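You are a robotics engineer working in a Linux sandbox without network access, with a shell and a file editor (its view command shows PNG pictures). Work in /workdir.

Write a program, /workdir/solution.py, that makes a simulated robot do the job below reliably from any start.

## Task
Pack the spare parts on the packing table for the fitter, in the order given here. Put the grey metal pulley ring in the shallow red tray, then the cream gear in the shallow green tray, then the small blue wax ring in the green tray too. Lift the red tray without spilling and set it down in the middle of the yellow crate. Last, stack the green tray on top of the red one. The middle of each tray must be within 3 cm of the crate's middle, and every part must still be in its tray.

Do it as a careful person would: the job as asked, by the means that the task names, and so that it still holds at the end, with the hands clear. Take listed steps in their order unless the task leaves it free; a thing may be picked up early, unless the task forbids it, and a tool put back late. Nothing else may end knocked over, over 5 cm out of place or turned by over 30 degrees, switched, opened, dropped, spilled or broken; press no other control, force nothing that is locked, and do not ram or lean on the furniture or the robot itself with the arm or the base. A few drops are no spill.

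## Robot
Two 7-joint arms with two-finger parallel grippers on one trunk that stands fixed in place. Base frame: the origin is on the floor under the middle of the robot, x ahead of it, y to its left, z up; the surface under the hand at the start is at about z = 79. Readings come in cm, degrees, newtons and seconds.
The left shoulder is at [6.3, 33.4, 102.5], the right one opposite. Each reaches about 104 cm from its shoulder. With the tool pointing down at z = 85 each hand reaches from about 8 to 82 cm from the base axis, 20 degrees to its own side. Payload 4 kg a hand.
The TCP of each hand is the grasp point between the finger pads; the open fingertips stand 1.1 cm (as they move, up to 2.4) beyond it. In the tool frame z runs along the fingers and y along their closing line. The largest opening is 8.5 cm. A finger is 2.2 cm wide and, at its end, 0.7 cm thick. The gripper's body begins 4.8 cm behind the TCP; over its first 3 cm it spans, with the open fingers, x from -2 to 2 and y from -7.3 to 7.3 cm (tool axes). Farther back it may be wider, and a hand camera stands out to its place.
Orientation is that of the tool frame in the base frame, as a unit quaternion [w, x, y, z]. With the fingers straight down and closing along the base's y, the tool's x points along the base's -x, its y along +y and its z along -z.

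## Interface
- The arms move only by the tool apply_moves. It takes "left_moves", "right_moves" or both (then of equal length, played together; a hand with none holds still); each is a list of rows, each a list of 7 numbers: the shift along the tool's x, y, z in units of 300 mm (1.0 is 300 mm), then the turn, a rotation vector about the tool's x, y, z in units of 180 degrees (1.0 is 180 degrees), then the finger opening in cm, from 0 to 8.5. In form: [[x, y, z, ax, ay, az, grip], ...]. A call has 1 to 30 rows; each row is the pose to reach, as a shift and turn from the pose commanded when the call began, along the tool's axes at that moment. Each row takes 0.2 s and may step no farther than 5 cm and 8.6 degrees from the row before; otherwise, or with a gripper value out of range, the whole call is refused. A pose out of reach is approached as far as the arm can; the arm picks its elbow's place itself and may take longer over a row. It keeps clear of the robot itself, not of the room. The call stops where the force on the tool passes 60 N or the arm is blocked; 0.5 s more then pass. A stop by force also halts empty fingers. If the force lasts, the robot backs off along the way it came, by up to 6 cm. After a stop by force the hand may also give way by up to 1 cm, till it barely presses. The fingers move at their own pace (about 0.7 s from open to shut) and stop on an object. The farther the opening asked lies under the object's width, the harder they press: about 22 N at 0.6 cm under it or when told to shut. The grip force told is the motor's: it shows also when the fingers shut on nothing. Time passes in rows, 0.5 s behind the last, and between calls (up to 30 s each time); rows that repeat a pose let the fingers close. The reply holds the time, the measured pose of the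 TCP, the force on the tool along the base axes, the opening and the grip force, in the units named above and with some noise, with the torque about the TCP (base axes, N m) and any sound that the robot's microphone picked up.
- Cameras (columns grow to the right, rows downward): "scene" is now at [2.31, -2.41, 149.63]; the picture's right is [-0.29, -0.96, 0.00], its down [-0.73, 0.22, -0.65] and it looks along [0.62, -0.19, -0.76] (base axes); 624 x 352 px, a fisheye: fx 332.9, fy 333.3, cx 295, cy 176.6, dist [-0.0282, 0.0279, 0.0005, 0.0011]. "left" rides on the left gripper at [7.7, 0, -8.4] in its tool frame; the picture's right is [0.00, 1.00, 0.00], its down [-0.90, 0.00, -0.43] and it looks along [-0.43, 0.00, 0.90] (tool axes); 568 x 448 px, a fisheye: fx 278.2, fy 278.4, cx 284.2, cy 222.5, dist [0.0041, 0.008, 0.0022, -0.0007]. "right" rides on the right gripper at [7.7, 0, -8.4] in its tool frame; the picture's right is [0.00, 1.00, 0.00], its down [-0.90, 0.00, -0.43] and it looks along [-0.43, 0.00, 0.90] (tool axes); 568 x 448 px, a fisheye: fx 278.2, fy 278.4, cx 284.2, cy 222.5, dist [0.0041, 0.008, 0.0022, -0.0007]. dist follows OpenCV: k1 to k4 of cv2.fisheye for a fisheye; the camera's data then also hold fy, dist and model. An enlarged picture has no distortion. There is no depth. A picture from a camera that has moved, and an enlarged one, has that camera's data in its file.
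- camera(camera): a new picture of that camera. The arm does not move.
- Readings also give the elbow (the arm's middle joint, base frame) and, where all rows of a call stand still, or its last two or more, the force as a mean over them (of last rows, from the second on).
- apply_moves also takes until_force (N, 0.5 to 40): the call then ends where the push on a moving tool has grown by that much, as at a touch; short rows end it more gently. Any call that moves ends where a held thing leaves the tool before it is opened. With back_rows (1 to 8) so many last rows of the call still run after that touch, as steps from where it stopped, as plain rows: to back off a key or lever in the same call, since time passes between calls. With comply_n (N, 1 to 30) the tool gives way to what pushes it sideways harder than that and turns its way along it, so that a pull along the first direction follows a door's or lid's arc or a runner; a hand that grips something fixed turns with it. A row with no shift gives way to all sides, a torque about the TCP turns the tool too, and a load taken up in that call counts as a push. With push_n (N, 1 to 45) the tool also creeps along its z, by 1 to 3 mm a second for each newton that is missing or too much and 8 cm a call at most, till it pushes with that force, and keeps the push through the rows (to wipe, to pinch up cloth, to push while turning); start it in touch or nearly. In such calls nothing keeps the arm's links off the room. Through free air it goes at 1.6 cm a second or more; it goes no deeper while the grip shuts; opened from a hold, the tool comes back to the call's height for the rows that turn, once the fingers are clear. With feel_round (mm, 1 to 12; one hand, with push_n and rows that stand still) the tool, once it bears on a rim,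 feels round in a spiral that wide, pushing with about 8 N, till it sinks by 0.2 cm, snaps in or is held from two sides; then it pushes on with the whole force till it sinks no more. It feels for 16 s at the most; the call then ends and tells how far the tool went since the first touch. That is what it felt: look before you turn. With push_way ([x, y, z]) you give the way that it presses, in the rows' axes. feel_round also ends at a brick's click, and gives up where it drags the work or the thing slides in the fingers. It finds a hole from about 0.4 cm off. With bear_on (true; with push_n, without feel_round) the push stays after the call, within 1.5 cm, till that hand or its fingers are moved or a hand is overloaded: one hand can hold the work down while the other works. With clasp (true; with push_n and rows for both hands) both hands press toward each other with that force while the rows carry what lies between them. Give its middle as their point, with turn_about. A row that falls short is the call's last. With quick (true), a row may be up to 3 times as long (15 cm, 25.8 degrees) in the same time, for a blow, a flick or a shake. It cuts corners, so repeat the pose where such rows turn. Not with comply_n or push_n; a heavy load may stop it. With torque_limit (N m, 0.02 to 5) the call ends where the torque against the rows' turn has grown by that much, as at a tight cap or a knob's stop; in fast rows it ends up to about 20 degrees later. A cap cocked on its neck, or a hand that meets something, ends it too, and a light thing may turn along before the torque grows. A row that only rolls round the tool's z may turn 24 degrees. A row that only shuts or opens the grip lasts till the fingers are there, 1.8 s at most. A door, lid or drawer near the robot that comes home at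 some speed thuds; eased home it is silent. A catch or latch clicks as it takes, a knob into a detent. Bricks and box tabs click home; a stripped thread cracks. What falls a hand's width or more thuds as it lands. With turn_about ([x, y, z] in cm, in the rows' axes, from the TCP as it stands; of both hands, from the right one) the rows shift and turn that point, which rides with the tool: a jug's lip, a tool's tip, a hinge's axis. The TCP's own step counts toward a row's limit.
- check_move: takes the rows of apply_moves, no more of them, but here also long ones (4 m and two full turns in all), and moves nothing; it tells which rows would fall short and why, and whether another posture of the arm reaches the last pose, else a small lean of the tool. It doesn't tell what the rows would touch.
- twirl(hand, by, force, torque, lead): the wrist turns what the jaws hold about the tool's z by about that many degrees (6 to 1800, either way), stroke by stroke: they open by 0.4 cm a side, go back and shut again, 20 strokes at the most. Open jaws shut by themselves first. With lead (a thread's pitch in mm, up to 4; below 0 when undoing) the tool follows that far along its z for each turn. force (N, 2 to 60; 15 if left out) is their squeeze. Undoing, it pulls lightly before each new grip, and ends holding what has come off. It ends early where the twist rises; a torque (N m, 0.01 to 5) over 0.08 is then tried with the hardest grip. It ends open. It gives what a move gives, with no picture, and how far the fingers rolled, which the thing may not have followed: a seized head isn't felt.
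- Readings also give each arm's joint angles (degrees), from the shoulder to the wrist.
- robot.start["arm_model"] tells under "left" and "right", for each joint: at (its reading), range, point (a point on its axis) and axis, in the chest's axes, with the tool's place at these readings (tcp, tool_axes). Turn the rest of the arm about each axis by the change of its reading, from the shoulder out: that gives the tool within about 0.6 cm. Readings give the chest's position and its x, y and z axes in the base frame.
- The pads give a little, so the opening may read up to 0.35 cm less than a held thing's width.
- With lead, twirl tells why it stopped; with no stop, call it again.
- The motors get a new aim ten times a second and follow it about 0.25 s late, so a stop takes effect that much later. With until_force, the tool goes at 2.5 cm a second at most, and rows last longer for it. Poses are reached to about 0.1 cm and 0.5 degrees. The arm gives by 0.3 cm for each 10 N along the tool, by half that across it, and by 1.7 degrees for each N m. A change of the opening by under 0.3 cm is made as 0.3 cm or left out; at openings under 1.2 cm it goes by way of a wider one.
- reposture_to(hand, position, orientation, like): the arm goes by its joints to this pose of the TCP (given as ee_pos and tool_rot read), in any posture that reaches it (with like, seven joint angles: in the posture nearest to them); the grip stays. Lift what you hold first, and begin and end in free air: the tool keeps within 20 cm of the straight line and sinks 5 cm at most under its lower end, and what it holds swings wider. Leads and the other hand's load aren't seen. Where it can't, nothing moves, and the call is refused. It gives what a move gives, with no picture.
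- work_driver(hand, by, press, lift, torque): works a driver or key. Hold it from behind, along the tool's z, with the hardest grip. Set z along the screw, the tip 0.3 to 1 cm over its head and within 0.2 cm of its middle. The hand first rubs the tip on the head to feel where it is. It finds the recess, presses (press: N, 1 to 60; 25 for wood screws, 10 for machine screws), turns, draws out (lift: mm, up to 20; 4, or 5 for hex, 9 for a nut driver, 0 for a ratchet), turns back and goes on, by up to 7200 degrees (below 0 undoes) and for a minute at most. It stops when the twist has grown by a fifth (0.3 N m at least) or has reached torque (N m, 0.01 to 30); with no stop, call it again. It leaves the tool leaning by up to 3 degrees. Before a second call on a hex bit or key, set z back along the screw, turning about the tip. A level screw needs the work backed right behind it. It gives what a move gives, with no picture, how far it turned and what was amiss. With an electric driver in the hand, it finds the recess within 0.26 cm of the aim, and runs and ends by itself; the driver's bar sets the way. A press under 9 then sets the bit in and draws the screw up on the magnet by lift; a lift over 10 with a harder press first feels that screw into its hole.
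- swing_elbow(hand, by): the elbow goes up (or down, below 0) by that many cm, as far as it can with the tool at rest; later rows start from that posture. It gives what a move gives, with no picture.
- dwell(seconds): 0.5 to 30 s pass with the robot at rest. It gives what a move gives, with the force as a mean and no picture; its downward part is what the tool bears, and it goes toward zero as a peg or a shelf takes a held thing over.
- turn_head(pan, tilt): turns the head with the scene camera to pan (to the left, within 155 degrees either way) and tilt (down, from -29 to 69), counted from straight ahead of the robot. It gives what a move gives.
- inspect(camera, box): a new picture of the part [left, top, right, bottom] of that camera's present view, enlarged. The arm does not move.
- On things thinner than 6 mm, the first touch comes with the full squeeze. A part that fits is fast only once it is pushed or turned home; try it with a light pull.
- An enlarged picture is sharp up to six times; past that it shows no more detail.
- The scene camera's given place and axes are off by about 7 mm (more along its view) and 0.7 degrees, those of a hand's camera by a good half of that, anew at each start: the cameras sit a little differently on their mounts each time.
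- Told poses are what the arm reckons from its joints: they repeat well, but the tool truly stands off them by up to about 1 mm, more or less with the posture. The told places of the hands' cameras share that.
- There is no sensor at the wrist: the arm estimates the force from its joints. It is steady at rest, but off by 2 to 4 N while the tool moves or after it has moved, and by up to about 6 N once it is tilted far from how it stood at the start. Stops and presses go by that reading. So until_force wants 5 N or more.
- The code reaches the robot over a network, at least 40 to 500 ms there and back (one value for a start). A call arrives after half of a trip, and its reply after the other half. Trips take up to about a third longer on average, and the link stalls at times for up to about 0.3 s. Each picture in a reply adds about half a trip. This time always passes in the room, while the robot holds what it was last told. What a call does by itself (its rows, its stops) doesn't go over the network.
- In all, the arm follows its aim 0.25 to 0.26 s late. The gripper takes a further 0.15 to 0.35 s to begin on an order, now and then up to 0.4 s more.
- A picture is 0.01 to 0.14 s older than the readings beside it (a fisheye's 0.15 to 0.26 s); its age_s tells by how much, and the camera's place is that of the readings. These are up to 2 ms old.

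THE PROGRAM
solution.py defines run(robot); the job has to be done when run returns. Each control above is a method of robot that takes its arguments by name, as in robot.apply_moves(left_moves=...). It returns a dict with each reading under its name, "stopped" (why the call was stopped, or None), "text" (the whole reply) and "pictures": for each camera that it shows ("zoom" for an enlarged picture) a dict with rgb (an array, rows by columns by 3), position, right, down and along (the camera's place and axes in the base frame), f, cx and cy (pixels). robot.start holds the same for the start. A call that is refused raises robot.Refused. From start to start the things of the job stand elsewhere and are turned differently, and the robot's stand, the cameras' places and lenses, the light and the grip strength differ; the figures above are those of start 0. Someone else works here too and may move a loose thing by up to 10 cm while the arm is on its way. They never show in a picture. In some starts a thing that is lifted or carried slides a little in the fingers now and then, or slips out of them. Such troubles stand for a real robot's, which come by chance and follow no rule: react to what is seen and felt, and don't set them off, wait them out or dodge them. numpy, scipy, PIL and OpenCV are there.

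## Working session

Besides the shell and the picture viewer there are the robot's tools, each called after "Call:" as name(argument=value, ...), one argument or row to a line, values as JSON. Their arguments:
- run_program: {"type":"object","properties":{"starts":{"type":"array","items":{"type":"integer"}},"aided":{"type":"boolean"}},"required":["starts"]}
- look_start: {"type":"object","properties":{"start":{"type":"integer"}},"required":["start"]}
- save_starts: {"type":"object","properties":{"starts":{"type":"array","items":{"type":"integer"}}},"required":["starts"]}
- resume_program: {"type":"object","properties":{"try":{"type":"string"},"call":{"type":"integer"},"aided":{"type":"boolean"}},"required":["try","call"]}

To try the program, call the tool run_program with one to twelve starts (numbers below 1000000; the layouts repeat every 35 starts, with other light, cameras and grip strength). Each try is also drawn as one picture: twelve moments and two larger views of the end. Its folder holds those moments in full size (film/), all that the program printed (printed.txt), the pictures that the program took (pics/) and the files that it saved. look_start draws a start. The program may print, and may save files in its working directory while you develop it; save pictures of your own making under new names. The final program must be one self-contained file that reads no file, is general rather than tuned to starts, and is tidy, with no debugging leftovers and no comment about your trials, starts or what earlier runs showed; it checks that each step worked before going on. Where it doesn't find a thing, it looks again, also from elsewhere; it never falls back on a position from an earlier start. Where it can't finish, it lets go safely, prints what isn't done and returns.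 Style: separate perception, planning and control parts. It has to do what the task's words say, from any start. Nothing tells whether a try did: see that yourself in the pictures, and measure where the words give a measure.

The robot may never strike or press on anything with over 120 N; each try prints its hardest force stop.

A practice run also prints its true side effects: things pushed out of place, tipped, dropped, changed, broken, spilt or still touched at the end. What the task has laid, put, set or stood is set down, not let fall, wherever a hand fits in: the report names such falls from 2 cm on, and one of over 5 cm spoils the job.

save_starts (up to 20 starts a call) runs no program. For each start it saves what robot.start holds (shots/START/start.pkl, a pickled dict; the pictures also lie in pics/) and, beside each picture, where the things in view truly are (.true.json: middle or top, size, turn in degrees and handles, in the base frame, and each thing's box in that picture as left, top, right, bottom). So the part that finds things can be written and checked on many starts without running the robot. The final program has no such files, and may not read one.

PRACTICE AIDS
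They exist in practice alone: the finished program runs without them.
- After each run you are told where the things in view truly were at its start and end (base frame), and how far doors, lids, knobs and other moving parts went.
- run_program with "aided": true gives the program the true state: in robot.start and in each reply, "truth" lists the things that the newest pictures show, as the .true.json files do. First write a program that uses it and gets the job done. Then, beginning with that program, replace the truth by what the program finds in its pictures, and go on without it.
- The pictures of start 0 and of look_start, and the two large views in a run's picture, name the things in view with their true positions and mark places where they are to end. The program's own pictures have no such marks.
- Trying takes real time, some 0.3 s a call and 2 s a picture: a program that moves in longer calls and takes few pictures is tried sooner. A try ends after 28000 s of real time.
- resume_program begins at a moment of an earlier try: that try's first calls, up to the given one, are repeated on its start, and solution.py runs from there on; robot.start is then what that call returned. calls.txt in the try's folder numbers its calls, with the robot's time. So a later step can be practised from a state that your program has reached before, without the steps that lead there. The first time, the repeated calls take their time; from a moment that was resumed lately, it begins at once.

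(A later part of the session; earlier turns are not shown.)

```bash
cd /workdir; ls runs | tail -20; cat runs/020_start29/dev.txt | cut -c1-220 | head -200
```

```text
017_start106
017_start107
017_start108
017_start109
017_start110
017_start111
018_start21
018_start22
018_start23
018_start24
018_start28
018_start34
019_start21
019_start24
019_start28
019_start34
020_start21
020_start24
020_start29
020_start34
#1 turn_head {'pan': 0.0, 'tilt': 54.0}
!! FAULT [('drop', 'wax', 19), ('drop', 'gear', 41)]
#2 t6.3 L rows 22 -> [ 37.22  45.54 107.61] h167 tilt0 roll -37 (model -35) w 8.52 gf 0 F [-0.3, 0.1, 0.2]   q [-7  4 16 97 -1 79 37] 
#3 t9.3 L rows 12 -> [ 28.03  51.98 106.01] h-135 tilt0 roll 5 (model 4) w 8.52 gf 0 F [-0.9, 0.5, -0.8]   q [-16  -3  24 107   1  76  -5] 
#4 t14.5 R rows 22 -> [ 32.89 -48.73 113.19] h-167 tilt0 roll 36 (model 43) w 8.52 gf 0 F [1.0, -1.3, -0.5]   q [49 -7 72 93  7 90 36] 
#5 t17.8 R rows 13 -> [ 28.04 -52.   106.03] h135 tilt0 roll -14 (model -4) w 8.52 gf 0 F [-0.3, -1.8, 1.0]   q [ 30  -8  63 107   8  76 -14] 
#6 t21.7 R rows 0 -> [ 28.06 -52.05 106.07] h135 tilt0 roll -4 (model -4) w 8.52 gf 0 F [-0.5, 0.2, -0.9]   q [-31  -2   9 106   0  76  -4] 
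#7 camera {'camera': 'scene'}
       sight yellow crate by scene score 0.94 seen [29 24 38 42] range 86 ERR [-0.44 -0.28 -0.37] yaw -0.2 truetilt 0
     spot yellow crate by scene: [51.16 -8.88 78.63] h20.8 tilt0.0 ERR [-0.44 -0.28 -0.37] yaw -0.2 truetilt 0  cpu 0.1
       sight red tray by scene score 1.00 seen [16 16 22 22] range 87 ERR [-0.29  0.28 -0.67] yaw -0.2 truetilt 0
     spot red tray by scene: [36.51 37.68 78.28] h89.8 tilt0.0 ERR [-0.29  0.28 -0.67] yaw -0.2 truetilt 0  cpu 0.1
       sight green tray by scene score 0.99 seen [15 16 22 22] range 96 ERR [-0.43 -0.72 -0.58] yaw -0.2 truetilt 0
     spot green tray by scene: [ 33.17 -57.52  78.37] h89.8 tilt0.0 ERR [-0.43 -0.72 -0.58] yaw -0.2 truetilt 0  cpu 0.1
       sight yellow crate by scene score 0.94 seen [29 24 38 42] range 86 ERR [-0.44 -0.28 -0.37] yaw -0.2 truetilt 0
       sight red tray by scene score 1.00 seen [16 16 22 22] range 87 ERR [-0.29  0.28 -0.67] yaw -0.2 truetilt 0
       sight green tray by scene score 0.99 seen [15 16 22 22] range 96 ERR [-0.43 -0.72 -0.58] yaw -0.2 truetilt 0
#8 t25.8 R rows 14 -> [ 33.68 -50.54  99.3 ] h74 tilt0 roll -72 (model -73) w 8.52 gf 0 F [-0.1, 1.5, 2.0]   q [-27   6   7 110  -1  64 -72] 
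#9 camera {'camera': 'right'}
       sight green tray by right score 1.00 seen [15  9 19 22] range 29 ERR [ 0.08 -0.39 -0.07] yaw 0.2 truetilt 0
#10 t29.9 R rows 15 -> [ 35.66 -58.23 106.36] h140 tilt0 roll 2 (model 0) w 8.52 gf 0 F [-1.0, 1.9, -1.2]   q [-36  11   6  91  -1  78   2] 
#11 camera {'camera': 'right'}
       sight green tray by right score 1.00 seen [16 16 23 23] range 37 ERR [ 0.27 -0.15 -0.1 ] yaw 0.0 truetilt 0
#12 t33.7 R rows 14 -> [ 28.31 -62.22  99.34] h-160 tilt0 roll 75 (model 73) w 8.52 gf 0 F [-0.3, 0.2, 0.2]   q [-49  11   5 104  -1  65  75] 
#13 camera {'camera': 'right'}
       sight green tray by right score 1.00 seen [14 15 21 23] range 29 ERR [ 0.06  0.16 -0.05] yaw 0.2 truetilt 0
#14 t37.8 R rows 15 -> [ 28.01 -52.   106.  ] h135 tilt0 roll -4 (model -4) w 8.52 gf 0 F [-0.7, -1.7, 0.1]   q [-38  -2   2 106   0  76  -4] 
#15 t40.8 L rows 12 -> [35.9  30.92 99.32] h-110 tilt0 roll 73 (model 74) w 8.52 gf 0 F [-0.9, 1.1, -0.4]   q [  4   3   0 114   0  63 -73] 
#16 camera {'camera': 'left'}
       sight red tray by left score 1.00 seen [ 9 16 22 19] range 28 ERR [0.11 0.04 0.58] yaw 0.4 truetilt 0
#17 t44.8 L rows 14 -> [ 38.57  39.24 106.27] h-169 tilt0 roll -1 (model 0) w 8.52 gf 0 F [-0.6, -0.1, -0.7]   q [ -5   3   6 100   0  77   1] 
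#18 camera {'camera': 'left'}
       sight red tray by left score 1.00 seen [16 16 19 23] range 37 ERR [ 0.15 -0.09  0.56] yaw 0.4 truetilt 0
#19 t48.7 L rows 14 -> [32.3  43.27 99.27] h127 tilt0 roll -74 (model -74) w 8.52 gf 0 F [-1.0, 1.0, -0.2]   q [-10   0  11 117   0  63  74] 
#20 camera {'camera': 'left'}
       sight red tray by left score 1.00 seen [16 11 21 17] range 28 ERR [ 0.01 -0.16  0.58] yaw 0.4 truetilt 0
     calibrate OK cpu 0.3
       mount left [-0.06 -0.15  0.51 -0.06 -0.06  0.1 ]
       mount scene [ 0.15 -0.26  0.14  0.22 -0.12  0.01]
       mount right [ 0.21  0.16 -0.04 -0.21 -0.02  0.06]
        red tray [36.81 37.37 79.  ] ERR [ 0.01 -0.03  0.05] yaw 0.3 truetilt 0
        green tray [ 33.53 -56.93  79.  ] ERR [-0.07 -0.13  0.05] yaw 0.1 truetilt 0
        yellow crate [51.65 -8.83 79.  ] ERR [ 0.05 -0.23  0.  ] yaw -0.2 truetilt 0
       medians [('s', 'y', 0.35), ('s', 'r', 0.22), ('s', 'g', 0.32), ('r', 'g', 0.11), ('r', 'g', 0.19), ('r', 'g', 0.18), ('l', 'r', 0.14), ('l', 'r', 0.1), ('l', 'r', 0.09)]
     spot pulley ring by scene: [74.8 41.2 79. ] h-0.0 tilt0.0 ERR [0.4 0.1 0. ] truetilt 0 [0.66] cpu 0.2
     spot gear by scene: [ 75.95 -45.25  79.  ] h-0.0 tilt0.0 ERR [ 0.25 -0.25  0.  ] truetilt 0 [0.73] cpu 0.1
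     spot wax ring by scene: [ 46.8 -39.9  79. ] h-0.0 tilt0.0 ERR [ 0.1 -0.2  0. ] truetilt 0 [0.75] cpu 0.1
#21 t53.5 L rows 15 -> [69.03 40.53 97.07] h-173 tilt13 roll -9 (model -0) w 8.52 gf 0 F [-0.1, 1.2, -0.3]   q [  3  39  19  67 -14  63   9] 
#22 camera {'camera': 'left'}
       sight red tray by left score 0.85 seen [ 6  2  0 18] range 47 ERR [-0.32 -0.2   0.05] yaw 0.1 truetilt 0
     spot pulley ring by left: [74.36 41.03 79.  ] h-0.0 tilt0.0 ERR [-0.04 -0.07  0.  ] truetilt 0 [0.55, 0.55, 0.41] cpu 0.1
     plan pulley ring: left at [74.36 41.03 80.56] h180 tilt0 open 8.5 room 3.4 clutter 6804 cpu 0.0
#23 t56.7 L rows 9 -> [74.4  41.06 85.53] h-180 tilt0 roll -12 (model -7) w 8.52 gf 0 F [0.7, 0.1, -0.9]   q [ -2  64  16  36 -14  82  12] 
#24 camera {'camera': 'left'}
     spot pulley ring by left: [69.05 40.94 79.  ] h-0.0 tilt0.0 ERR [-0.05 -0.06  0.  ] truetilt 0 [0.76, 0.76, 0.76] cpu 0.1
!! The pulley ring: something has been moved.
#25 t59.7 L rows 9 -> [65.58 40.61 97.79] h-173 tilt5 roll -9 (model -0) w 8.52 gf 0 F [0.6, 0.6, -1.0]   q [  2  39  19  64 -13  74   9] 
#26 camera {'camera': 'left'}
       sight red tray by left score 0.80 seen [ 6 12  0 18] range 45 ERR [-0.33 -0.23  0.05] yaw 0.3 truetilt 0
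     spot pulley ring by left: [68.94 40.96 79.  ] h-0.0 tilt0.0 ERR [-0.16 -0.04  0.  ] truetilt 0 [0.6, 0.6, 0.52] cpu 0.1
     plan pulley ring: left at [68.94 40.96 80.56] h180 tilt0 open 8.5 room 3.8 clutter 6810 cpu 0.0
#27 t62.8 L rows 9 -> [68.94 40.98 85.55] h-180 tilt0 roll -14 (model -7) w 8.52 gf 0 F [-0.9, 0.6, -0.4]   q [ -1  54  16  56 -13  71  14] 
#28 camera {'camera': 'left'}
     spot pulley ring by left: [69.06 40.95 79.  ] h-0.0 tilt0.0 ERR [-0.04 -0.05  0.  ] truetilt 0 [0.7, 0.7, 0.65] cpu 0.1
#29 t66.0 L rows 11 G -> [69.05 40.88 80.54] h180 tilt0 roll -16 (model -8) w 8.52 gf 0 F [-0.2, 0.2, 0.0]   q [ -1  57  15  60 -14  65  16] 
#30 t67.8 L rows 1 -> [69.05 40.91 80.6 ] h180 tilt0 roll -16 (model -8) w 7.75 gf 26 F [-0.4, 0.1, 0.2]   q [ -1  57  15  60 -14  65  16] 
#31 t72.1 L rows 18 -> [36.76 37.39 87.5 ] h165 tilt0 roll -29 (model -23) w 7.75 gf 27 F [0.2, 0.6, -2.1]   q [  2  16  13 126  -6  39  29] HELD [ 0.04 -0.02  0.6 ] tilt 0
#32 camera {'camera': 'left'}
       sight red tray by left score 0.96 seen [11 15  0 21] range 18 ERR [ 0.07 -0.08  0.05] yaw 0.3 truetilt 0
#33 camera {'camera': 'scene'}
       sight yellow crate by scene score 0.93 seen [29 24 37 42] range 86 ERR [ 0.05 -0.23  0.  ] yaw -0.2 truetilt 0
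       sight red tray by scene score 1.00 seen [ 7 16 22 10] range 87 ERR [0.02 0.06 0.05] yaw -0.2 truetilt 0
       sight green tray by scene score 0.98 seen [14 16 23 22] range 95 ERR [-0.08 -0.25  0.05] yaw -0.2 truetilt 0
       sight red tray by left score 0.96 seen [11 15  0 21] range 18 ERR [ 0.07 -0.08  0.05] yaw 0.3 truetilt 0
     spot red tray by left: [36.87 37.32 79.  ] h90.3 tilt0.0 ERR [ 0.07 -0.08  0.05] yaw 0.3 truetilt 0  cpu 0.0
#34 t74.3 L rows 4 -> [36.94 37.29 83.96] h165 tilt0 roll -32 (model -23) w 7.75 gf 27 F [-0.5, -0.3, -1.6]   q [  1  21  11 128  -8  31  32] HELD [-0.04 -0.    0.56] tilt 0
#35 t76.8 L rows 10 G -> [36.94 37.35 81.  ] h165 tilt0 roll -33 (model -23) w 7.72 gf 26 F [-0.6, 1.1, 0.3] STOP  q [ -1  25  10 130 -10  25  33] HELD [-0.05 -0.04  0.6 ] tilt 0
#36 t78.1 L rows 1 -> [36.85 37.35 81.  ] h165 tilt0 roll -33 (model -23) w 8.52 gf 0 F [-0.6, 1.0, -0.6]   q [ -1  25  10 130 -10  25  33] 
#37 t81.1 L rows 12 -> [35.   36.95 98.38] h-172 tilt0 roll -1 (model 0) w 8.52 gf 0 F [0.0, 0.7, -1.7]   q [  5   2  14 117   0  61   1] 
#38 camera {'camera': 'left'}
       sight red tray by left score 1.00 seen [16 16 19 22] range 28 ERR [ 0.02 -0.03  0.05] yaw 0.3 truetilt 0
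     spot pulley ring by left: [36.79 37.35 79.4 ] h-0.0 tilt0.0 ERR [-0.11 -0.05  0.  ] truetilt 0 [0.85, 0.85, 0.85, 0.81] cpu 0.2
#39 t84.5 L rows 11 -> [ 27.91  52.05 106.06] h-135 tilt0 roll 6 (model 4) w 8.52 gf 0 F [-0.6, 1.1, -0.9]   q [-11  -3  29 106   1  76  -6] 
#40 t86.8 L rows 0 -> [ 27.94  52.02 106.05] h-135 tilt0 roll 4 (model 4) w 8.52 gf 0 F [-0.4, 0.6, -0.9]   q [-37  -2   4 106   0  76  -4] 
#41 t91.2 R rows 19 -> [ 69.52 -44.16  97.06] h170 tilt15 roll -4 (model 0) w 8.52 gf 0 F [0.6, -0.6, 1.1]   q [-14  39  -8  68   6  59  -4] 
#42 camera {'camera': 'right'}
     spot gear by right: [ 75.72 -45.2   79.  ] h-0.0 tilt0.0 ERR [ 0.02 -0.2   0.  ] truetilt 0 [0.91, 0.9, 0.91] cpu 0.1
     plan gear: right at [ 75.57 -45.16  81.26] h165 tilt10 open 8.5 room 5.1 clutter 6854 cpu 0.1
#43 t94.2 R rows 9 -> [ 75.64 -45.12  86.23] h165 tilt10 roll -8 (model -6) w 8.52 gf 0 F [0.8, 0.5, 0.7]   q [-11  57  -5  49   6  64  -8] 
#44 camera {'camera': 'right'}
     spot gear by right: [ 75.66 -45.17  79.  ] h-0.0 tilt0.0 ERR [-0.04 -0.17  0.  ] truetilt 0 [0.92, 0.92, 0.93] cpu 0.1
#45 t97.5 R rows 11 G -> [ 75.48 -45.17  81.24] h165 tilt10 roll -8 (model -5) w 8.52 gf 0 F [-1.2, -0.1, 1.9]   q [-12  60  -5  53   6  58  -8] 
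#46 t99.5 R rows 1 -> [ 75.47 -45.15  81.27] h165 tilt10 roll -8 (model -5) w 6.36 gf 27 F [-1.1, 0.1, 1.9]   q [-12  60  -5  53   6  57  -8] 
#47 t101.4 R rows 22 -> [ 74.43 -45.76  88.2 ] h164 tilt10 roll -8 (model -5) w 1.99 gf 2 F [1.7, 0.3, -0.3] STOP ['stopped in row 6 (right hand): the held thing left the tool; the commanded pose is now the measured one'
!! The gear: it slipped out of the fingers.
#48 t102.2 R rows 1 -> [ 74.45 -45.74  88.18] h164 tilt10 roll -8 (model -5) w 0.00 gf 22 F [1.2, 0.0, -0.6]   q [-12  54  -5  52   6  64  -8] HELD [-0.43 -0.32  8.13] tilt 0
#49 t103.8 R rows 1 -> [ 74.45 -45.74  88.18] h164 tilt10 roll -8 (model -5) w 8.52 gf 0 F [1.3, -0.1, -0.6]   q [-12  54  -5  52   6  64  -8] 
#50 t106.3 R rows 9 -> [ 68.66 -44.64  97.27] h169 tilt14 roll -4 (model -0) w 8.52 gf 0 F [0.2, -1.2, 0.1]   q [-14  39  -7  67   5  61  -4] 
#51 camera {'camera': 'right'}
     spot gear by right: [ 75.49 -45.92  79.  ] h-0.0 tilt0.0 ERR [-0.01 -0.22  0.  ] truetilt 0 [0.91, 0.91, 0.91] cpu 0.1
     plan gear: right at [ 75.34 -45.88  81.26] h165 tilt10 open 8.5 room 4.9 clutter 6873 cpu 0.0
#52 t109.3 R rows 9 -> [ 75.35 -45.89  86.24] h165 tilt10 roll -7 (model -5) w 8.52 gf 0 F [0.2, 0.1, 0.8]   q [-12  57  -4  50   5  64  -7] 
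#53 camera {'camera': 'right'}
     spot gear by right: [ 75.52 -45.9   79.  ] h-0.0 tilt0.0 ERR [ 0.02 -0.2   0.  ] truetilt 0 [0.93, 0.9, 0.94] cpu 0.1
#54 t112.6 R rows 11 G -> [ 75.44 -45.84  81.26] h165 tilt10 roll -7 (model -5) w 8.52 gf 0 F [0.4, 0.1, -0.1]   q [-12  60  -4  53   5  58  -7] 
#55 t114.6 R rows 1 -> [ 75.44 -45.85  81.29] h165 tilt10 roll -7 (model -5) w 6.36 gf 26 F [0.2, 0.1, 0.0]   q [-12  60  -4  53   5  58  -7] 
#56 t116.2 R rows 22 -> [ 74.98 -46.08  88.35] h165 tilt10 roll -7 (model -5) w 5.24 gf 0 F [-0.1, 0.8, -1.1] STOP ['stopped in row 6 (right hand): the held thing left the tool; the commanded pose is now the measured one
!! The gear: it slipped out of the fingers.
#57 t117.5 R rows 1 -> [ 74.96 -46.12  88.3 ] h165 tilt10 roll -7 (model -5) w 0.00 gf 20 F [0.0, 0.2, -0.4]   q [-12  55  -4  49   4  66  -7] HELD [-0.49 -0.18  8.24] tilt 0
#58 t119.4 R rows 1 -> [ 74.97 -46.12  88.38] h165 tilt10 roll -7 (model -5) w 8.52 gf 0 F [0.1, -0.1, -0.9]   q [-12  55  -4  49   4  66  -7] 
#59 t121.9 R rows 9 -> [ 69.   -44.98  97.11] h169 tilt15 roll -3 (model -0) w 8.52 gf 0 F [0.6, -0.9, 0.8]   q [-14  38  -6  67   4  60  -3] 
#60 camera {'camera': 'right'}
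     spot gear by right: [ 75.89 -46.28  79.  ] h-0.0 tilt0.0 ERR [-0.01 -0.08  0.  ] truetilt 0 [0.91, 0.9, 0.91] cpu 0.1
     plan gear: right at [ 75.74 -46.24  81.26] h165 tilt10 open 8.5 room 4.4 clutter 6878 cpu 0.1
#61 t124.9 R rows 9 -> [ 75.75 -46.26  86.27] h165 tilt10 roll -6 (model -5) w 8.52 gf 0 F [-0.3, -1.1, -1.3]   q [-12  57  -3  49   4  64  -6] 
#62 camera {'camera': 'right'}
     spot gear by right: [ 75.95 -46.28  79.  ] h-0.0 tilt0.0 ERR [ 0.05 -0.08  0.  ] truetilt 0 [0.91, 0.93, 0.93] cpu 0.1
#63 t128.5 R rows 12 G -> [ 75.81 -46.22  81.24] h165 tilt10 roll -6 (model -4) w 8.52 gf 0 F [0.2, 0.7, 0.8]   q [-12  60  -3  52   4  58  -6] 
#64 t130.5 R rows 1 -> [ 75.78 -46.23  81.2 ] h165 tilt10 roll -6 (model -4) w 6.36 gf 27 F [1.5, -0.2, 0.9]   q [-12  60  -3  52   4  58  -6] 
#65 t135.8 R rows 23 -> [ 33.46 -53.78  88.33] h135 tilt10 roll -10 (model -9) w 6.36 gf 26 F [1.2, -0.5, -1.4]   q [-32  13   5 129   1  28 -10] HELD [-0.07 -0.09  1.03] tilt 1
#66 camera {'camera': 'right'}
       sight green tray by right score 0.96 seen [ 7 15 12 21] range 20 ERR [ 0.   -0.07  0.05] yaw 0.1 truetilt 0
#67 camera {'camera': 'scene'}
       sight yellow crate by scene score 0.93 seen [29 24 37 42] range 86 ERR [ 0.05 -0.24  0.  ] yaw -0.2 truetilt 0
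       sight red tray by scene score 1.00 seen [16 16 22 22] range 87 ERR [0.   0.03 0.05] yaw -0.1 truetilt 0
       sight green tray by scene score 0.95 seen [14  1 12  8] range 95 ERR [-0.11 -0.32  0.05] yaw -0.4 truetilt 0
       sight green tray by right score 0.96 seen [ 7 15 12 21] range 20 ERR [ 0.   -0.07  0.05] yaw 0.1 truetilt 0
     spot green tray by right: [ 33.6  -56.87  79.  ] h90.1 tilt0.0 ERR [ 0.   -0.07  0.05] yaw 0.1 truetilt 0  cpu 0.0
#68 t138.0 R rows 4 -> [ 33.48 -53.72  84.68] h135 tilt10 roll -9 (model -9) w 6.36 gf 27 F [0.5, 0.2, -0.6]   q [-32  18   4 132   1  20  -9] HELD [-0.05 -0.03  1.09] tilt 1
#69 t140.7 R rows 10 G -> [ 33.48 -53.77  81.6 ] h135 tilt10 roll -9 (model -9) w 6.36 gf 27 F [-0.5, 0.7, -0.8] STOP  q [-33  24   4 134   0  13  -9] HELD [-0.09 -0.06  1.1 ] tilt 0
#70 t141.9 R rows 1 -> [ 33.49 -53.77  81.6 ] h135 tilt10 roll -9 (model -10) w 8.52 gf 0 F [-0.2, 0.7, 0.0]   q [-32  24   4 134   0  13  -9] 
#71 t144.8 R rows 11 -> [ 32.01 -52.74  98.62] h143 tilt0 roll 2 (model 1) w 8.52 gf 0 F [0.7, 0.0, -0.7]   q [-32   7   6 111  -1  62   2] 
#72 camera {'camera': 'right'}
       sight green tray by right score 1.00 seen [17 15 23 22] range 28 ERR [-0.   -0.1   0.05] yaw 0.0 truetilt 0
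     spot gear by right: [ 33.64 -53.87  79.4 ] h-0.0 tilt0.0 ERR [ 0.04 -0.07  0.  ] truetilt 0 [0.85, 0.84, 0.86, 0.85] cpu 0.1
#73 t148.0 R rows 10 -> [ 44.91 -39.57  97.59] h170 tilt0 roll -2 (model -0) w 8.52 gf 0 F [-0.6, 1.2, 0.8]   q [-14  16  -5 101   2  63  -2] 
#74 camera {'camera': 'right'}
       sight green tray by right score 0.95 seen [16 16 14 18] range 37 ERR [-0.01 -0.1   0.05] yaw 0.0 truetilt 0
     spot wax ring by right: [ 46.69 -39.85  79.  ] h-0.0 tilt0.0 ERR [-0.01 -0.15  0.  ] truetilt 0 [0.86, 0.86, 0.83] cpu 0.1
     plan wax ring: right at [ 46.69 -39.85  81.54] h150 tilt0 open 6.2 room 3.2 clutter 6892 cpu 0.1
#75 t151.2 R rows 10 -> [ 46.65 -39.83  86.55] h150 tilt0 roll -22 (model -20) w 6.24 gf 0 F [-1.2, -0.5, 1.7]   q [-12  27  -3 108   2  44 -22] 
#76 camera {'camera': 'right'}
       sight green tray by right score 0.94 seen [ 7  0 11 15] range 29 ERR [-0.02 -0.15  0.05] yaw 0.1 truetilt 0
     spot wax ring by right: [ 46.69 -39.86  79.  ] h-0.0 tilt0.0 ERR [-0.01 -0.16  0.  ] truetilt 0 [0.84, 0.84, 0.84] cpu 0.1
#77 t154.7 R rows 12 G -> [ 46.66 -39.86  81.46] h150 tilt0 roll -22 (model -20) w 6.24 gf 0 F [-0.6, -0.3, 0.4]   q [-11  33  -2 111   2  36 -22] 
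#78 t156.7 R rows 1 -> [ 46.71 -39.87  81.49] h150 tilt0 roll -23 (model -21) w 4.04 gf 26 F [-0.2, 0.5, 0.3]   q [-11  33  -2 111   2  36 -23] 
#79 t160.2 R rows 14 -> [ 36.66 -58.04  88.53] h112 tilt1 roll -23 (model -28) w 4.04 gf 27 F [1.3, 0.3, -0.4]   q [-32  24  10 110  -6  48 -23] HELD [-0.1  -0.1   1.73] tilt 1
#80 t161.4 R rows 1 -> [ 36.61 -57.99  88.53] h113 tilt0 roll -22 (model -28) w 6.19 gf 0 F [-0.9, 0.4, 0.4]   q [-32  24  10 110  -6  47 -22] HELD [ 0.66 -0.17  8.33] tilt 0
#81 t162.3 R rows 1 -> [ 36.61 -57.99  88.52] h113 tilt0 roll -22 (model -28) w 6.19 gf 0 F [-0.8, 0.4, 0.4]   q [-32  24  10 110  -6  47 -22] HELD [ 0.66 -0.17  8.32] tilt 0
#82 t164.3 R rows 1 -> [ 36.61 -58.    88.53] h113 tilt0 roll -22 (model -28) w 0.00 gf 20 F [-0.8, 0.4, 0.4]   q [-32  24  10 110  -6  47 -22] HELD [ 0.65 -0.17  8.33] tilt 0
!! The wax ring: INJECTED drop.
#83 t165.2 R rows 1 -> [ 36.61 -58.    88.53] h113 tilt0 roll -22 (model -28) w 0.00 gf 21 F [-0.8, 0.3, 0.5]   q [-32  24  10 110  -6  47 -22] HELD [ 0.65 -0.17  8.33] tilt 0
#84 t166.8 R rows 1 -> [ 36.61 -58.    88.53] h113 tilt0 roll -22 (model -28) w 6.19 gf 0 F [-0.8, 0.4, 0.5]   q [-32  24  10 110  -6  47 -22] 
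#85 t169.7 R rows 11 -> [ 35.1  -56.67  98.04] h141 tilt0 roll 2 (model -0) w 6.19 gf 0 F [0.8, -1.6, -0.4]   q [-34  13   7 104  -2  63   2] 
#86 camera {'camera': 'right'}
       sight green tray by right score 0.99 seen [16 16 17 22] range 29 ERR [-0.02 -0.14  0.05] yaw 0.0 truetilt 0
     spot wax ring by right: [ 37.   -58.56  79.4 ] h-0.0 tilt0.0 ERR [-0.   -0.06  0.  ] truetilt 0 [0.93, 0.91, 0.93, 0.96] cpu 0.1
     plan wax ring: right at [ 37.   -58.56  81.94] h150 tilt0 open 5.2 room 0.7 clutter 6892 cpu 0.1
#87 t172.7 R rows 9 -> [ 36.95 -58.6   86.89] h150 tilt0 roll 12 (model 10) w 5.21 gf 0 F [0.5, -0.4, 0.6]   q [-37  26   4 110  -2  44  12] 
#88 camera {'camera': 'right'}
       sight green tray by right score 0.99 seen [ 5 16  7 21] range 20 ERR [-0.05 -0.16  0.05] yaw 0.1 truetilt 0
     spot wax ring by right: [ 36.97 -58.57  79.4 ] h-0.0 tilt0.0 ERR [-0.03 -0.07  0.  ] truetilt 0 [0.91, 0.93, 0.89, 0.95] cpu 0.1
#89 t176.1 R rows 11 G -> [ 37.05 -58.6   81.95] h150 tilt0 roll 12 (model 10) w 5.21 gf 0 F [0.3, -0.2, 1.7]   q [-37  31   3 113  -3  36  12] 
#90 t177.8 R rows 1 -> [ 37.03 -58.59  81.94] h150 tilt0 roll 12 (model 10) w 4.00 gf 27 F [0.2, -0.3, 2.0]   q [-37  31   3 113  -3  36  12] 
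#91 t181.2 R rows 14 -> [ 33.54 -60.75  88.52] h105 tilt0 roll -20 (model -30) w 4.00 gf 26 F [0.7, 1.5, -0.2]   q [-34  23  16 112  -9  46 -20] HELD [-0.13 -0.08  1.72] tilt 0
#92 camera {'camera': 'right'}
       sight green tray by right score 1.00 seen [ 9 15 12 18] range 21 ERR [-0.06 -0.15  0.05] yaw 0.1 truetilt 0
#93 camera {'camera': 'scene'}
       sight yellow crate by scene score 0.93 seen [29 24 37 42] range 86 ERR [ 0.06 -0.22  0.  ] yaw -0.2 truetilt 0
       sight red tray by scene score 1.00 seen [15 16 22 22] range 87 ERR [0.01 0.04 0.05] yaw -0.2 truetilt 0
       sight green tray by scene score 0.95 seen [14  0 10 17] range 95 ERR [-0.08 -0.31  0.05] yaw -0.3 truetilt 0
       sight green tray by right score 1.00 seen [ 9 15 12 18] range 21 ERR [-0.06 -0.15  0.05] yaw 0.1 truetilt 0
     spot green tray by right: [ 33.54 -56.95  79.  ] h90.1 tilt0.0 ERR [-0.06 -0.15  0.05] yaw 0.1 truetilt 0  cpu 0.0
#94 t183.5 R rows 4 -> [ 33.56 -60.81  84.95] h105 tilt0 roll -19 (model -30) w 4.00 gf 26 F [0.1, -0.3, 1.6]   q [-34  27  15 114 -10  41 -19] HELD [-0.09 -0.07  1.75] tilt 0
#95 t186.2 R rows 10 G -> [ 33.55 -60.89  81.93] h105 tilt0 roll -18 (model -30) w 4.00 gf 27 F [-1.3, -1.5, 1.7] STOP  q [-36  31  14 115 -12  36 -18] HELD [-0.08 -0.07  1.73] tilt 0
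#96 t187.4 R rows 1 -> [ 33.55 -60.89  81.93] h105 tilt0 roll -18 (model -30) w 5.21 gf 0 F [-1.2, -1.5, 1.2]   q [-36  31  14 115 -12  36 -18] 
#97 t190.4 R rows 12 -> [ 32.15 -59.36  97.98] h135 tilt0 roll 4 (model -0) w 5.21 gf 0 F [-0.7, -1.0, 0.5]   q [-34  12  13 106  -3  62   4] 
#98 camera {'camera': 'right'}
       sight green tray by right score 0.99 seen [10 17 21 22] range 29 ERR [-0.08 -0.15  0.05] yaw 0.0 truetilt 0
     spot wax ring by right: [ 33.49 -60.85  79.4 ] h-0.0 tilt0.0 ERR [-0.11 -0.05  0.  ] truetilt 0 [0.92, 0.91, 0.92, 0.95] cpu 0.2
#99 t193.4 R rows 9 -> [ 27.97 -52.02 106.03] h135 tilt0 roll -4 (model -4) w 5.21 gf 0 F [0.5, -0.9, -0.7]   q [-30  -2  11 106   0  76  -4] 
#100 t196.2 L rows 11 -> [34.83 37.03 99.51] h-172 tilt0 roll 0 (model 0) w 8.52 gf 0 F [-0.4, 0.9, -1.1]   q [-19   2 -11 115   1  64   0] 
#101 camera {'camera': 'left'}
       sight red tray by left score 1.00 seen [16 16 20 22] range 29 ERR [ 0.05 -0.05  0.05] yaw 0.3 truetilt 0
       sight red tray by left score 1.00 seen [16 16 20 22] range 29 ERR [ 0.05 -0.05  0.05] yaw 0.3 truetilt 0
     spot red tray by left: [36.85 37.35 79.  ] h90.3 tilt0.0 ERR [ 0.05 -0.05  0.05] yaw 0.3 truetilt 0  cpu 0.1
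     spot pulley ring by left: [36.84 37.33 79.4 ] h-0.0 tilt0.0 ERR [-0.06 -0.07  0.  ] truetilt 0 [0.83, 0.84, 0.83, 0.82] cpu 0.2
     plan red tray: left at [36.9  27.15 82.3 ] h-180 tilt0 open 3.0 room 17.8 clutter 6892 cpu 0.0
#102 t199.6 L rows 10 -> [37.02 27.08 87.34] h-180 tilt0 roll 20 (model 11) w 3.00 gf 0 F [-0.6, 0.5, -0.2]   q [ -4  18 -18 124   8  39 -20] 
#103 camera {'camera': 'left'}
       sight red tray by left score 0.99 seen [13 15  9 21] range 21 ERR [ 0.07 -0.12  0.05] yaw 0.3 truetilt 0
       sight red tray by left score 0.99 seen [13 15  9 21] range 21 ERR [ 0.07 -0.12  0.05] yaw 0.3 truetilt 0
     spot red tray by left: [36.87 37.28 79.  ] h90.3 tilt0.0 ERR [ 0.07 -0.12  0.05] yaw 0.3 truetilt 0  cpu 0.0
#104 t203.0 L rows 12 G -> [36.95 27.09 82.26] h-180 tilt0 roll 24 (model 11) w 3.00 gf 0 F [-0.1, 1.3, -0.4]   q [ -1  25 -14 128  13  28 -24] 
#105 t204.3 L rows 1 -> [36.95 27.1  82.28] h-180 tilt0 roll 24 (model 11) w 1.20 gf 27 F [-0.2, 0.9, 0.0]   q [  0  24 -14 128  13  28 -24] 
#106 t206.9 L rows 9 -> [36.89 27.24 95.78] h-180 tilt0 roll 14 (model 11) w 1.20 gf 27 F [-0.7, -0.1, -3.6]   q [ -7   8 -19 116   3  56 -14] HELD [ -0.14 -10.17   1.84] tilt 2
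#107 t209.4 L rows 9 -> [43.03 16.5  95.82] h154 tilt0 roll 9 (model -2) w 1.20 gf 27 F [0.3, 1.3, -3.6]   q [  3  21 -29 100  11  61  -9] HELD [ -0.15 -10.14   1.82] tilt 2
#108 t210.7 L rows 3 -> [44.28 12.43 95.66] h145 tilt0 roll 7 (model -6) w 1.20 gf 27 F [0.1, 0.7, -1.8]   q [  7  25 -30  96  14  63  -7] HELD [ -0.18 -10.16   2.49] tilt 2
#109 t211.7 L rows 2 -> [44.79 10.2  95.93] h141 tilt0 roll 6 (model -8) w 1.20 gf 27 F [-0.9, 0.6, -4.3]   q [ 10  27 -31  92  15  65  -6] HELD [ -0.14 -10.12   2.44] tilt 2
#110 t212.8 L rows 2 -> [45.08  7.92 95.75] h137 tilt0 roll 4 (model -10) w 1.20 gf 27 F [-0.4, 0.3, -3.2]   q [ 12  29 -32  90  16  65  -4] HELD [ -0.06 -10.18   2.49] tilt 2
```

```bash
cd /workdir; cat src/f_job.py; cat dev/fault.py; cat dev/build.sh
```

```text
# ======================================================================================
# The job
# ======================================================================================

MAX_TRIES = 8
PEEK = 4.5   # a held tray is kept this far aside while the camera looks past it


class Impasse(Exception):
    """The job cannot be finished."""


class Tipped(Setback):
    """A tray has turned in the fingers, and its path no longer fits."""


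class Job:
    """Ties looking, planning and moving together, and mends what goes wrong."""

    def __init__(self, robot):
        self.body = Body(robot)
        self.world = World()
        self.held = None     # the grasp on the thing in the fingers
        self.missed = None   # where a thing was seen from above, but then not from close by
        self.done = set()

    # ---- getting about ----

    def travel(self, hand, goal):
        """Moves one hand, with the other one parked out of its way."""
        self.park(HANDS[1 - HANDS.index(hand)])
        self._go(hand, goal)

    def park(self, hand):
        if has_moved(self.body.tool(hand), parking_pose(hand)):
            self._go(hand, parking_pose(hand))
        if self.body.twist(hand) > 25:
            self.body.unwind(hand)

    def _go(self, hand, goal):
        start, grasp = (self.world, hand, self.body.tool(hand), self.body.roll(hand)), self.held
        if grasp and grasp.hand == hand:
            self.carry(route(*start, goal, grasp.shape, grasp.pace, grasp.thing))
        else:
            self.body.move(hand, route(*start, goal, hand_shape(self.body.openings[hand]), BRISK))

    def carry(self, path):
        """Moves the held thing. A tray that tips forces the fingers apart, so their width is watched."""
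        grasp = self.held
        if grasp.thing in PARTS:
            return self.body.move(grasp.hand, path)
        for stretch in stretches(self.world, grasp, path):
            self.body.move(grasp.hand, stretch)
            if abs(self.body.width(grasp.hand) - grasp.width) > 0.12:
                self.look_at_load()
                raise Tipped("it has tipped in the fingers")

    # ---- looking ----

    def look(self, camera):
        """A new view. Every view is also checked for boxes that have moved and for other objects."""
        limbs, grasp = self.body.limbs(camera), self.held
        if grasp and grasp.thing in PARTS:
            limbs = np.concatenate([limbs, balls(self.body.tool(grasp.hand).place([UP]), grasp.thing.radius)])
        view = View(self.body.cameras[camera], self.body.picture(camera), limbs, self.world.rim())
        if view.camera.calibrated:
            self.world.notice_moves(view, [box for box in BOXES if not grasp or box is not grasp.thing])
        if not grasp:
            self.world.carve(view)
        return view

    def look_from(self, hand, pose):
        """A view from this pose, or from as near to it as the arm gets."""
        with contextlib.suppress(Snag):
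            self.travel(hand, pose)
        return self.look(hand)

    def look_at_load(self):
        """Views from where the hand is; they also tell how a tray now sits in the fingers."""
        grasp = self.held
        views = [self.look(grasp.hand), self.look("scene")]
        if grasp.thing in BOXES:
            grasp.hold = sight_hold(grasp.thing, self.body.tool(grasp.hand), grasp.hold, views)
            grasp.width = self.body.width(grasp.hand)
        return views

    def overview(self, things):
        """Seeks things with the head's camera, with both arms out of its sight."""
        for hand in HANDS:
            self.park(hand)
        view = self.look("scene")
        for thing in things:
            self.world.spot(thing, view)
        return view

    def places_to_look(self, thing):
        """Where the thing was last seen, where the head's camera shows it, and then all over the table."""
        world, start = self.world, np.array([50.0, 0.0, TABLE_Z])
        if thing in world.poses:
            start = world.poses[thing].p
            yield start
            del world.poses[thing]
        self.overview([thing])
        if thing in world.poses:
            yield world.poses[thing].p
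            del world.poses[thing]
        yield from lookouts(start)

    def find(self, thing, hand=None):
        """Seeks a thing till a hand's camera shows it; returns that view."""
        for point in self.places_to_look(thing):
            hand = hand or ("left" if point[1] > 0 else "right")
            self.body.openings[hand] = max(self.body.openings[hand], 3.0)
            if self.body.twist(hand) > 45:
                self.park(hand)
            view = self.look_from(hand, viewpoint(hand, point + thing.height * UP, 24 if thing is CRATE else 17))
            if self.world.spot(thing, view):
                return view
            hand = None
        raise Impasse(f"the {thing.name} is nowhere to be seen")

    def sightings(self, view):
        found = [sighting for sighting in (self.world.sight(box, view) for box in BOXES) if sighting]
        for sighting in found:
            self.world.update(sighting.box, sighting.pose)
        return found

    def calibrate_cameras(self):
        """Finds the boxes, and by them how each camera really sits on its mount."""
        world = self.world
        scene = self.overview(BOXES)
        for box in BOXES:
            if box not in world.poses:
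                self.find(box)
        sightings = self.sightings(scene)
        for hand, tray in zip(("right", "left"), sorted((RED, GREEN), key=lambda box: world.poses[box].p[1])):
            for pose in viewpoints_around(hand, world.poses[tray].p):
                sightings += self.sightings(self.look_from(hand, pose))
        poses = calibrate(sightings)
        if not poses:
            raise Setback("the views of the boxes disagree")
        world.poses.update(poses)
        return scene

    def survey(self):
        """Gets to know the cameras and where all things are."""
        self.body.face_table()
        for _ in range(3):
            try:
                scene = self.calibrate_cameras()
            except Setback as setback:
                print(f"While surveying: {setback}.")
                continue
            for part in PARTS:
                self.world.spot(part, scene)
            return
        raise Impasse("the cameras could not be calibrated")

    # ---- handling ----

    def pick(self, grasp):
        """Takes a last look from over the thing, feels down to it, and checks the grip by its width."""
        hand, thing, world = grasp.hand, grasp.thing, self.world
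        planned = dict(world.poses)
        self.body.openings[hand] = grasp.opening
        self.travel(hand, (planned[thing] @ grasp.hold).raised(HOVER))
        found_again = self.missed and not has_moved(self.missed, planned[thing])
        if not world.spot(thing, self.look(hand)) and not found_again:
            self.missed = planned[thing]
            raise Setback("it does not show from close by")
        if any(has_moved(pose, world.poses[other]) for other, pose in planned.items()):
            raise Setback("something has been moved")
        if self.body.feel_down(hand, world.poses[thing] @ grasp.hold) > 0.5:
            raise Snag("the fingers met something on the way down")
        width = self.body.squeeze(hand)
        if abs(width - grasp.width) > 0.6:
            self.body.set_fingers(hand, grasp.opening)
            raise Snag("the fingers did not close on it as they should")
        self.held, grasp.width = grasp, width

    def sees_goal(self):
        """Looks, from over it, where the held thing's goal is now."""
        world, goal = self.world, GOALS[self.held.thing]
        views = self.look_at_load()
        if not any(world.spot(goal, view) for view in views):
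            return False
        if self.held.thing is GREEN and not world.is_placed(RED):
            raise Setback("the red tray is no longer in the middle of the crate")
        return True

    def put(self):
        """Carries the held thing over its goal, looks, and sets it down once the goal is where it was expected."""
        grasp, world, goal = self.held, self.world, GOALS[self.held.thing]
        peek = PEEK if grasp.thing in BOXES else 0.0
        for _ in range(6):
            rest, planned = plan_rest(world, grasp, self.body.roll(grasp.hand)), world.poses[goal]
            if rest is None:
                raise Snag("it cannot be put in its place as it is held")
            lift = headroom(world, grasp.thing, planned @ rest)
            aside = Pose((-peek, peek * np.sign(grasp.hold.inverse().p[1]), 0))
            hover = (grasp.landing(planned @ rest)[0] @ aside).raised(lift)
            with contextlib.suppress(Tipped):
                self.travel(grasp.hand, within_reach(grasp.hand, hover))
                if not self.sees_goal():
                    if peek > 2 * PEEK:
                        raise Setback(f"the {goal.name} is not to be seen")
                    peek += PEEK
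                elif not has_moved(planned, world.poses[goal]) and self.set_down(world.poses[goal] @ rest, lift):
                    return
        raise Snag("it would not go into its place")

    def set_down(self, pose, lift):
        """Lowers the held thing to a pose and lets go, unless it touches too early; tells which it was."""
        grasp, body, hand = self.held, self.body, self.held.hand
        first, last = grasp.landing(pose)
        if length((body.tool(hand).p - first.p)[:2]) > 1:
            self.carry(leg(hand, body.tool(hand), within_reach(hand, first.raised(lift)), grasp.pace))
        self.carry(leg(hand, body.tool(hand), first.raised(3.0), grasp.pace))
        if length(first.p - last.p) > 0.1:
            body.move(hand, leg(hand, first.raised(3.0), last.raised(3.0), SLOW))
        if body.feel_down(hand, last.raised(-1.0)) > 2.8:
            return False
        if body.width(hand) < 0.3:
            raise Setback("it slipped out of the fingers")
        self.release(pose)
        return True

    def release(self, pose):
        grasp, self.held = self.held, None
        self.world.update(grasp.thing, pose)
        self.body.set_fingers(grasp.hand, grasp.opening)

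    def let_go(self):
        """Puts what is still held back where it was taken from; tells whether it has fallen instead."""
        grasp, world = self.held, self.world
        if not grasp:
            return False
        if self.body.squeeze(grasp.hand) > 0.3:
            origin = world.poses[grasp.thing]
            self.travel(grasp.hand, grasp.landing(origin)[0].raised(HOVER))
            if self.set_down(origin, HOVER):
                return False
        pose = self.body.tool(grasp.hand) @ grasp.hold.inverse()
        self.release(Pose.level(*pose.p[:2], world.floor(grasp.thing, pose.p), pose.heading))
        return True

    # ---- the steps ----

    def undone_before(self, thing, view):
        """Those earlier steps that no longer hold. What belongs in this thing has to show in the view of it."""
        world = self.world
        earlier = itertools.takewhile(lambda other: other is not thing, GOALS)
        return [other for other in earlier
                if (GOALS[other] is thing and not world.spot(other, view)) or not world.is_placed(other)]

    def choose_grasp(self, thing, view, failed):
        world, hand = self.world, view.camera.name
        if GOALS[thing] not in world.poses:
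            self.find(GOALS[thing])
        grasp = plan_grasp(world, thing, failed)
        if grasp is None:
            for pose in viewpoints_around(hand, world.poses[thing].p):
                self.look_from(hand, pose)
            raise Setback("there seemed to be no room to take it")
        return grasp

    def complete(self, thing):
        """Brings a thing to its goal. Each try begins with a look, and only a look ends the step."""
        hand, tried, failed = None, [], []
        self.done.discard(thing)
        for _ in range(MAX_TRIES):
            try:
                fallen = self.let_go()   # what falls into its place is still taken up and set down
                view = self.find(thing, hand)
                undone = self.undone_before(thing, view)
                if undone:
                    self.complete(undone[0])
                elif self.world.is_placed(thing) and not fallen:
                    self.done.add(thing)
                    return
                else:
                    grasp = self.choose_grasp(thing, view, failed)
                    hand, tried = grasp.hand, [self.world.poses[thing] @ grasp.hold]
                    self.pick(grasp)
                    self.put()
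            except Setback as setback:
                print(f"The {thing.name}: {setback}.")
                if isinstance(setback, Snag):
                    failed += tried
        raise Impasse(f"the {thing.name} could not be put in its place")

    def withdraw(self):
        for _ in range(3):
            try:
                self.let_go()
                for hand in HANDS:
                    self.park(hand)
                return
            except Setback as setback:
                print(f"While withdrawing: {setback}.")


def run(robot):
    job = Job(robot)
    try:
        job.survey()
        for thing in GOALS:
            job.complete(thing)
    except Exception as trouble:   # whatever it is, the hands have to let go safely
        print(f"Stopping ({type(trouble).__name__}): {trouble}.")
    job.withdraw()
    for thing, goal in GOALS.items():
        if thing not in job.done:
            print(f"Not done: the {thing.name} is not in its place at the {goal.name}.")
import json,sys,subprocess
F=eval(sys.argv[1]); out=[]
for s,f in F.items():
    T=json.load(open('/workdir/shots/%d/pics/000_scene.true.json'%(s%35)))['things']
    c=[t['centre'] for t in T if t['name']=='failed sample tray' and 'centre' in t][0]; out.append((c[:2],f))
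subprocess.run(['/workdir/dev/build.sh'])
open('/workdir/solution.py','a').write(open('/workdir/dev/fault_tpl.py').read().replace('__FAULTS__',repr(out)))
#!/bin/bash
cd /workdir
cat src/*.py > dev/clean.py
if [ "$1" = clean ]; then cp dev/clean.py solution.py; else cat dev/clean.py dev/log.py > solution.py; fi
python3 -c "import ast;ast.parse(open('solution.py').read())" && wc -l solution.py
```

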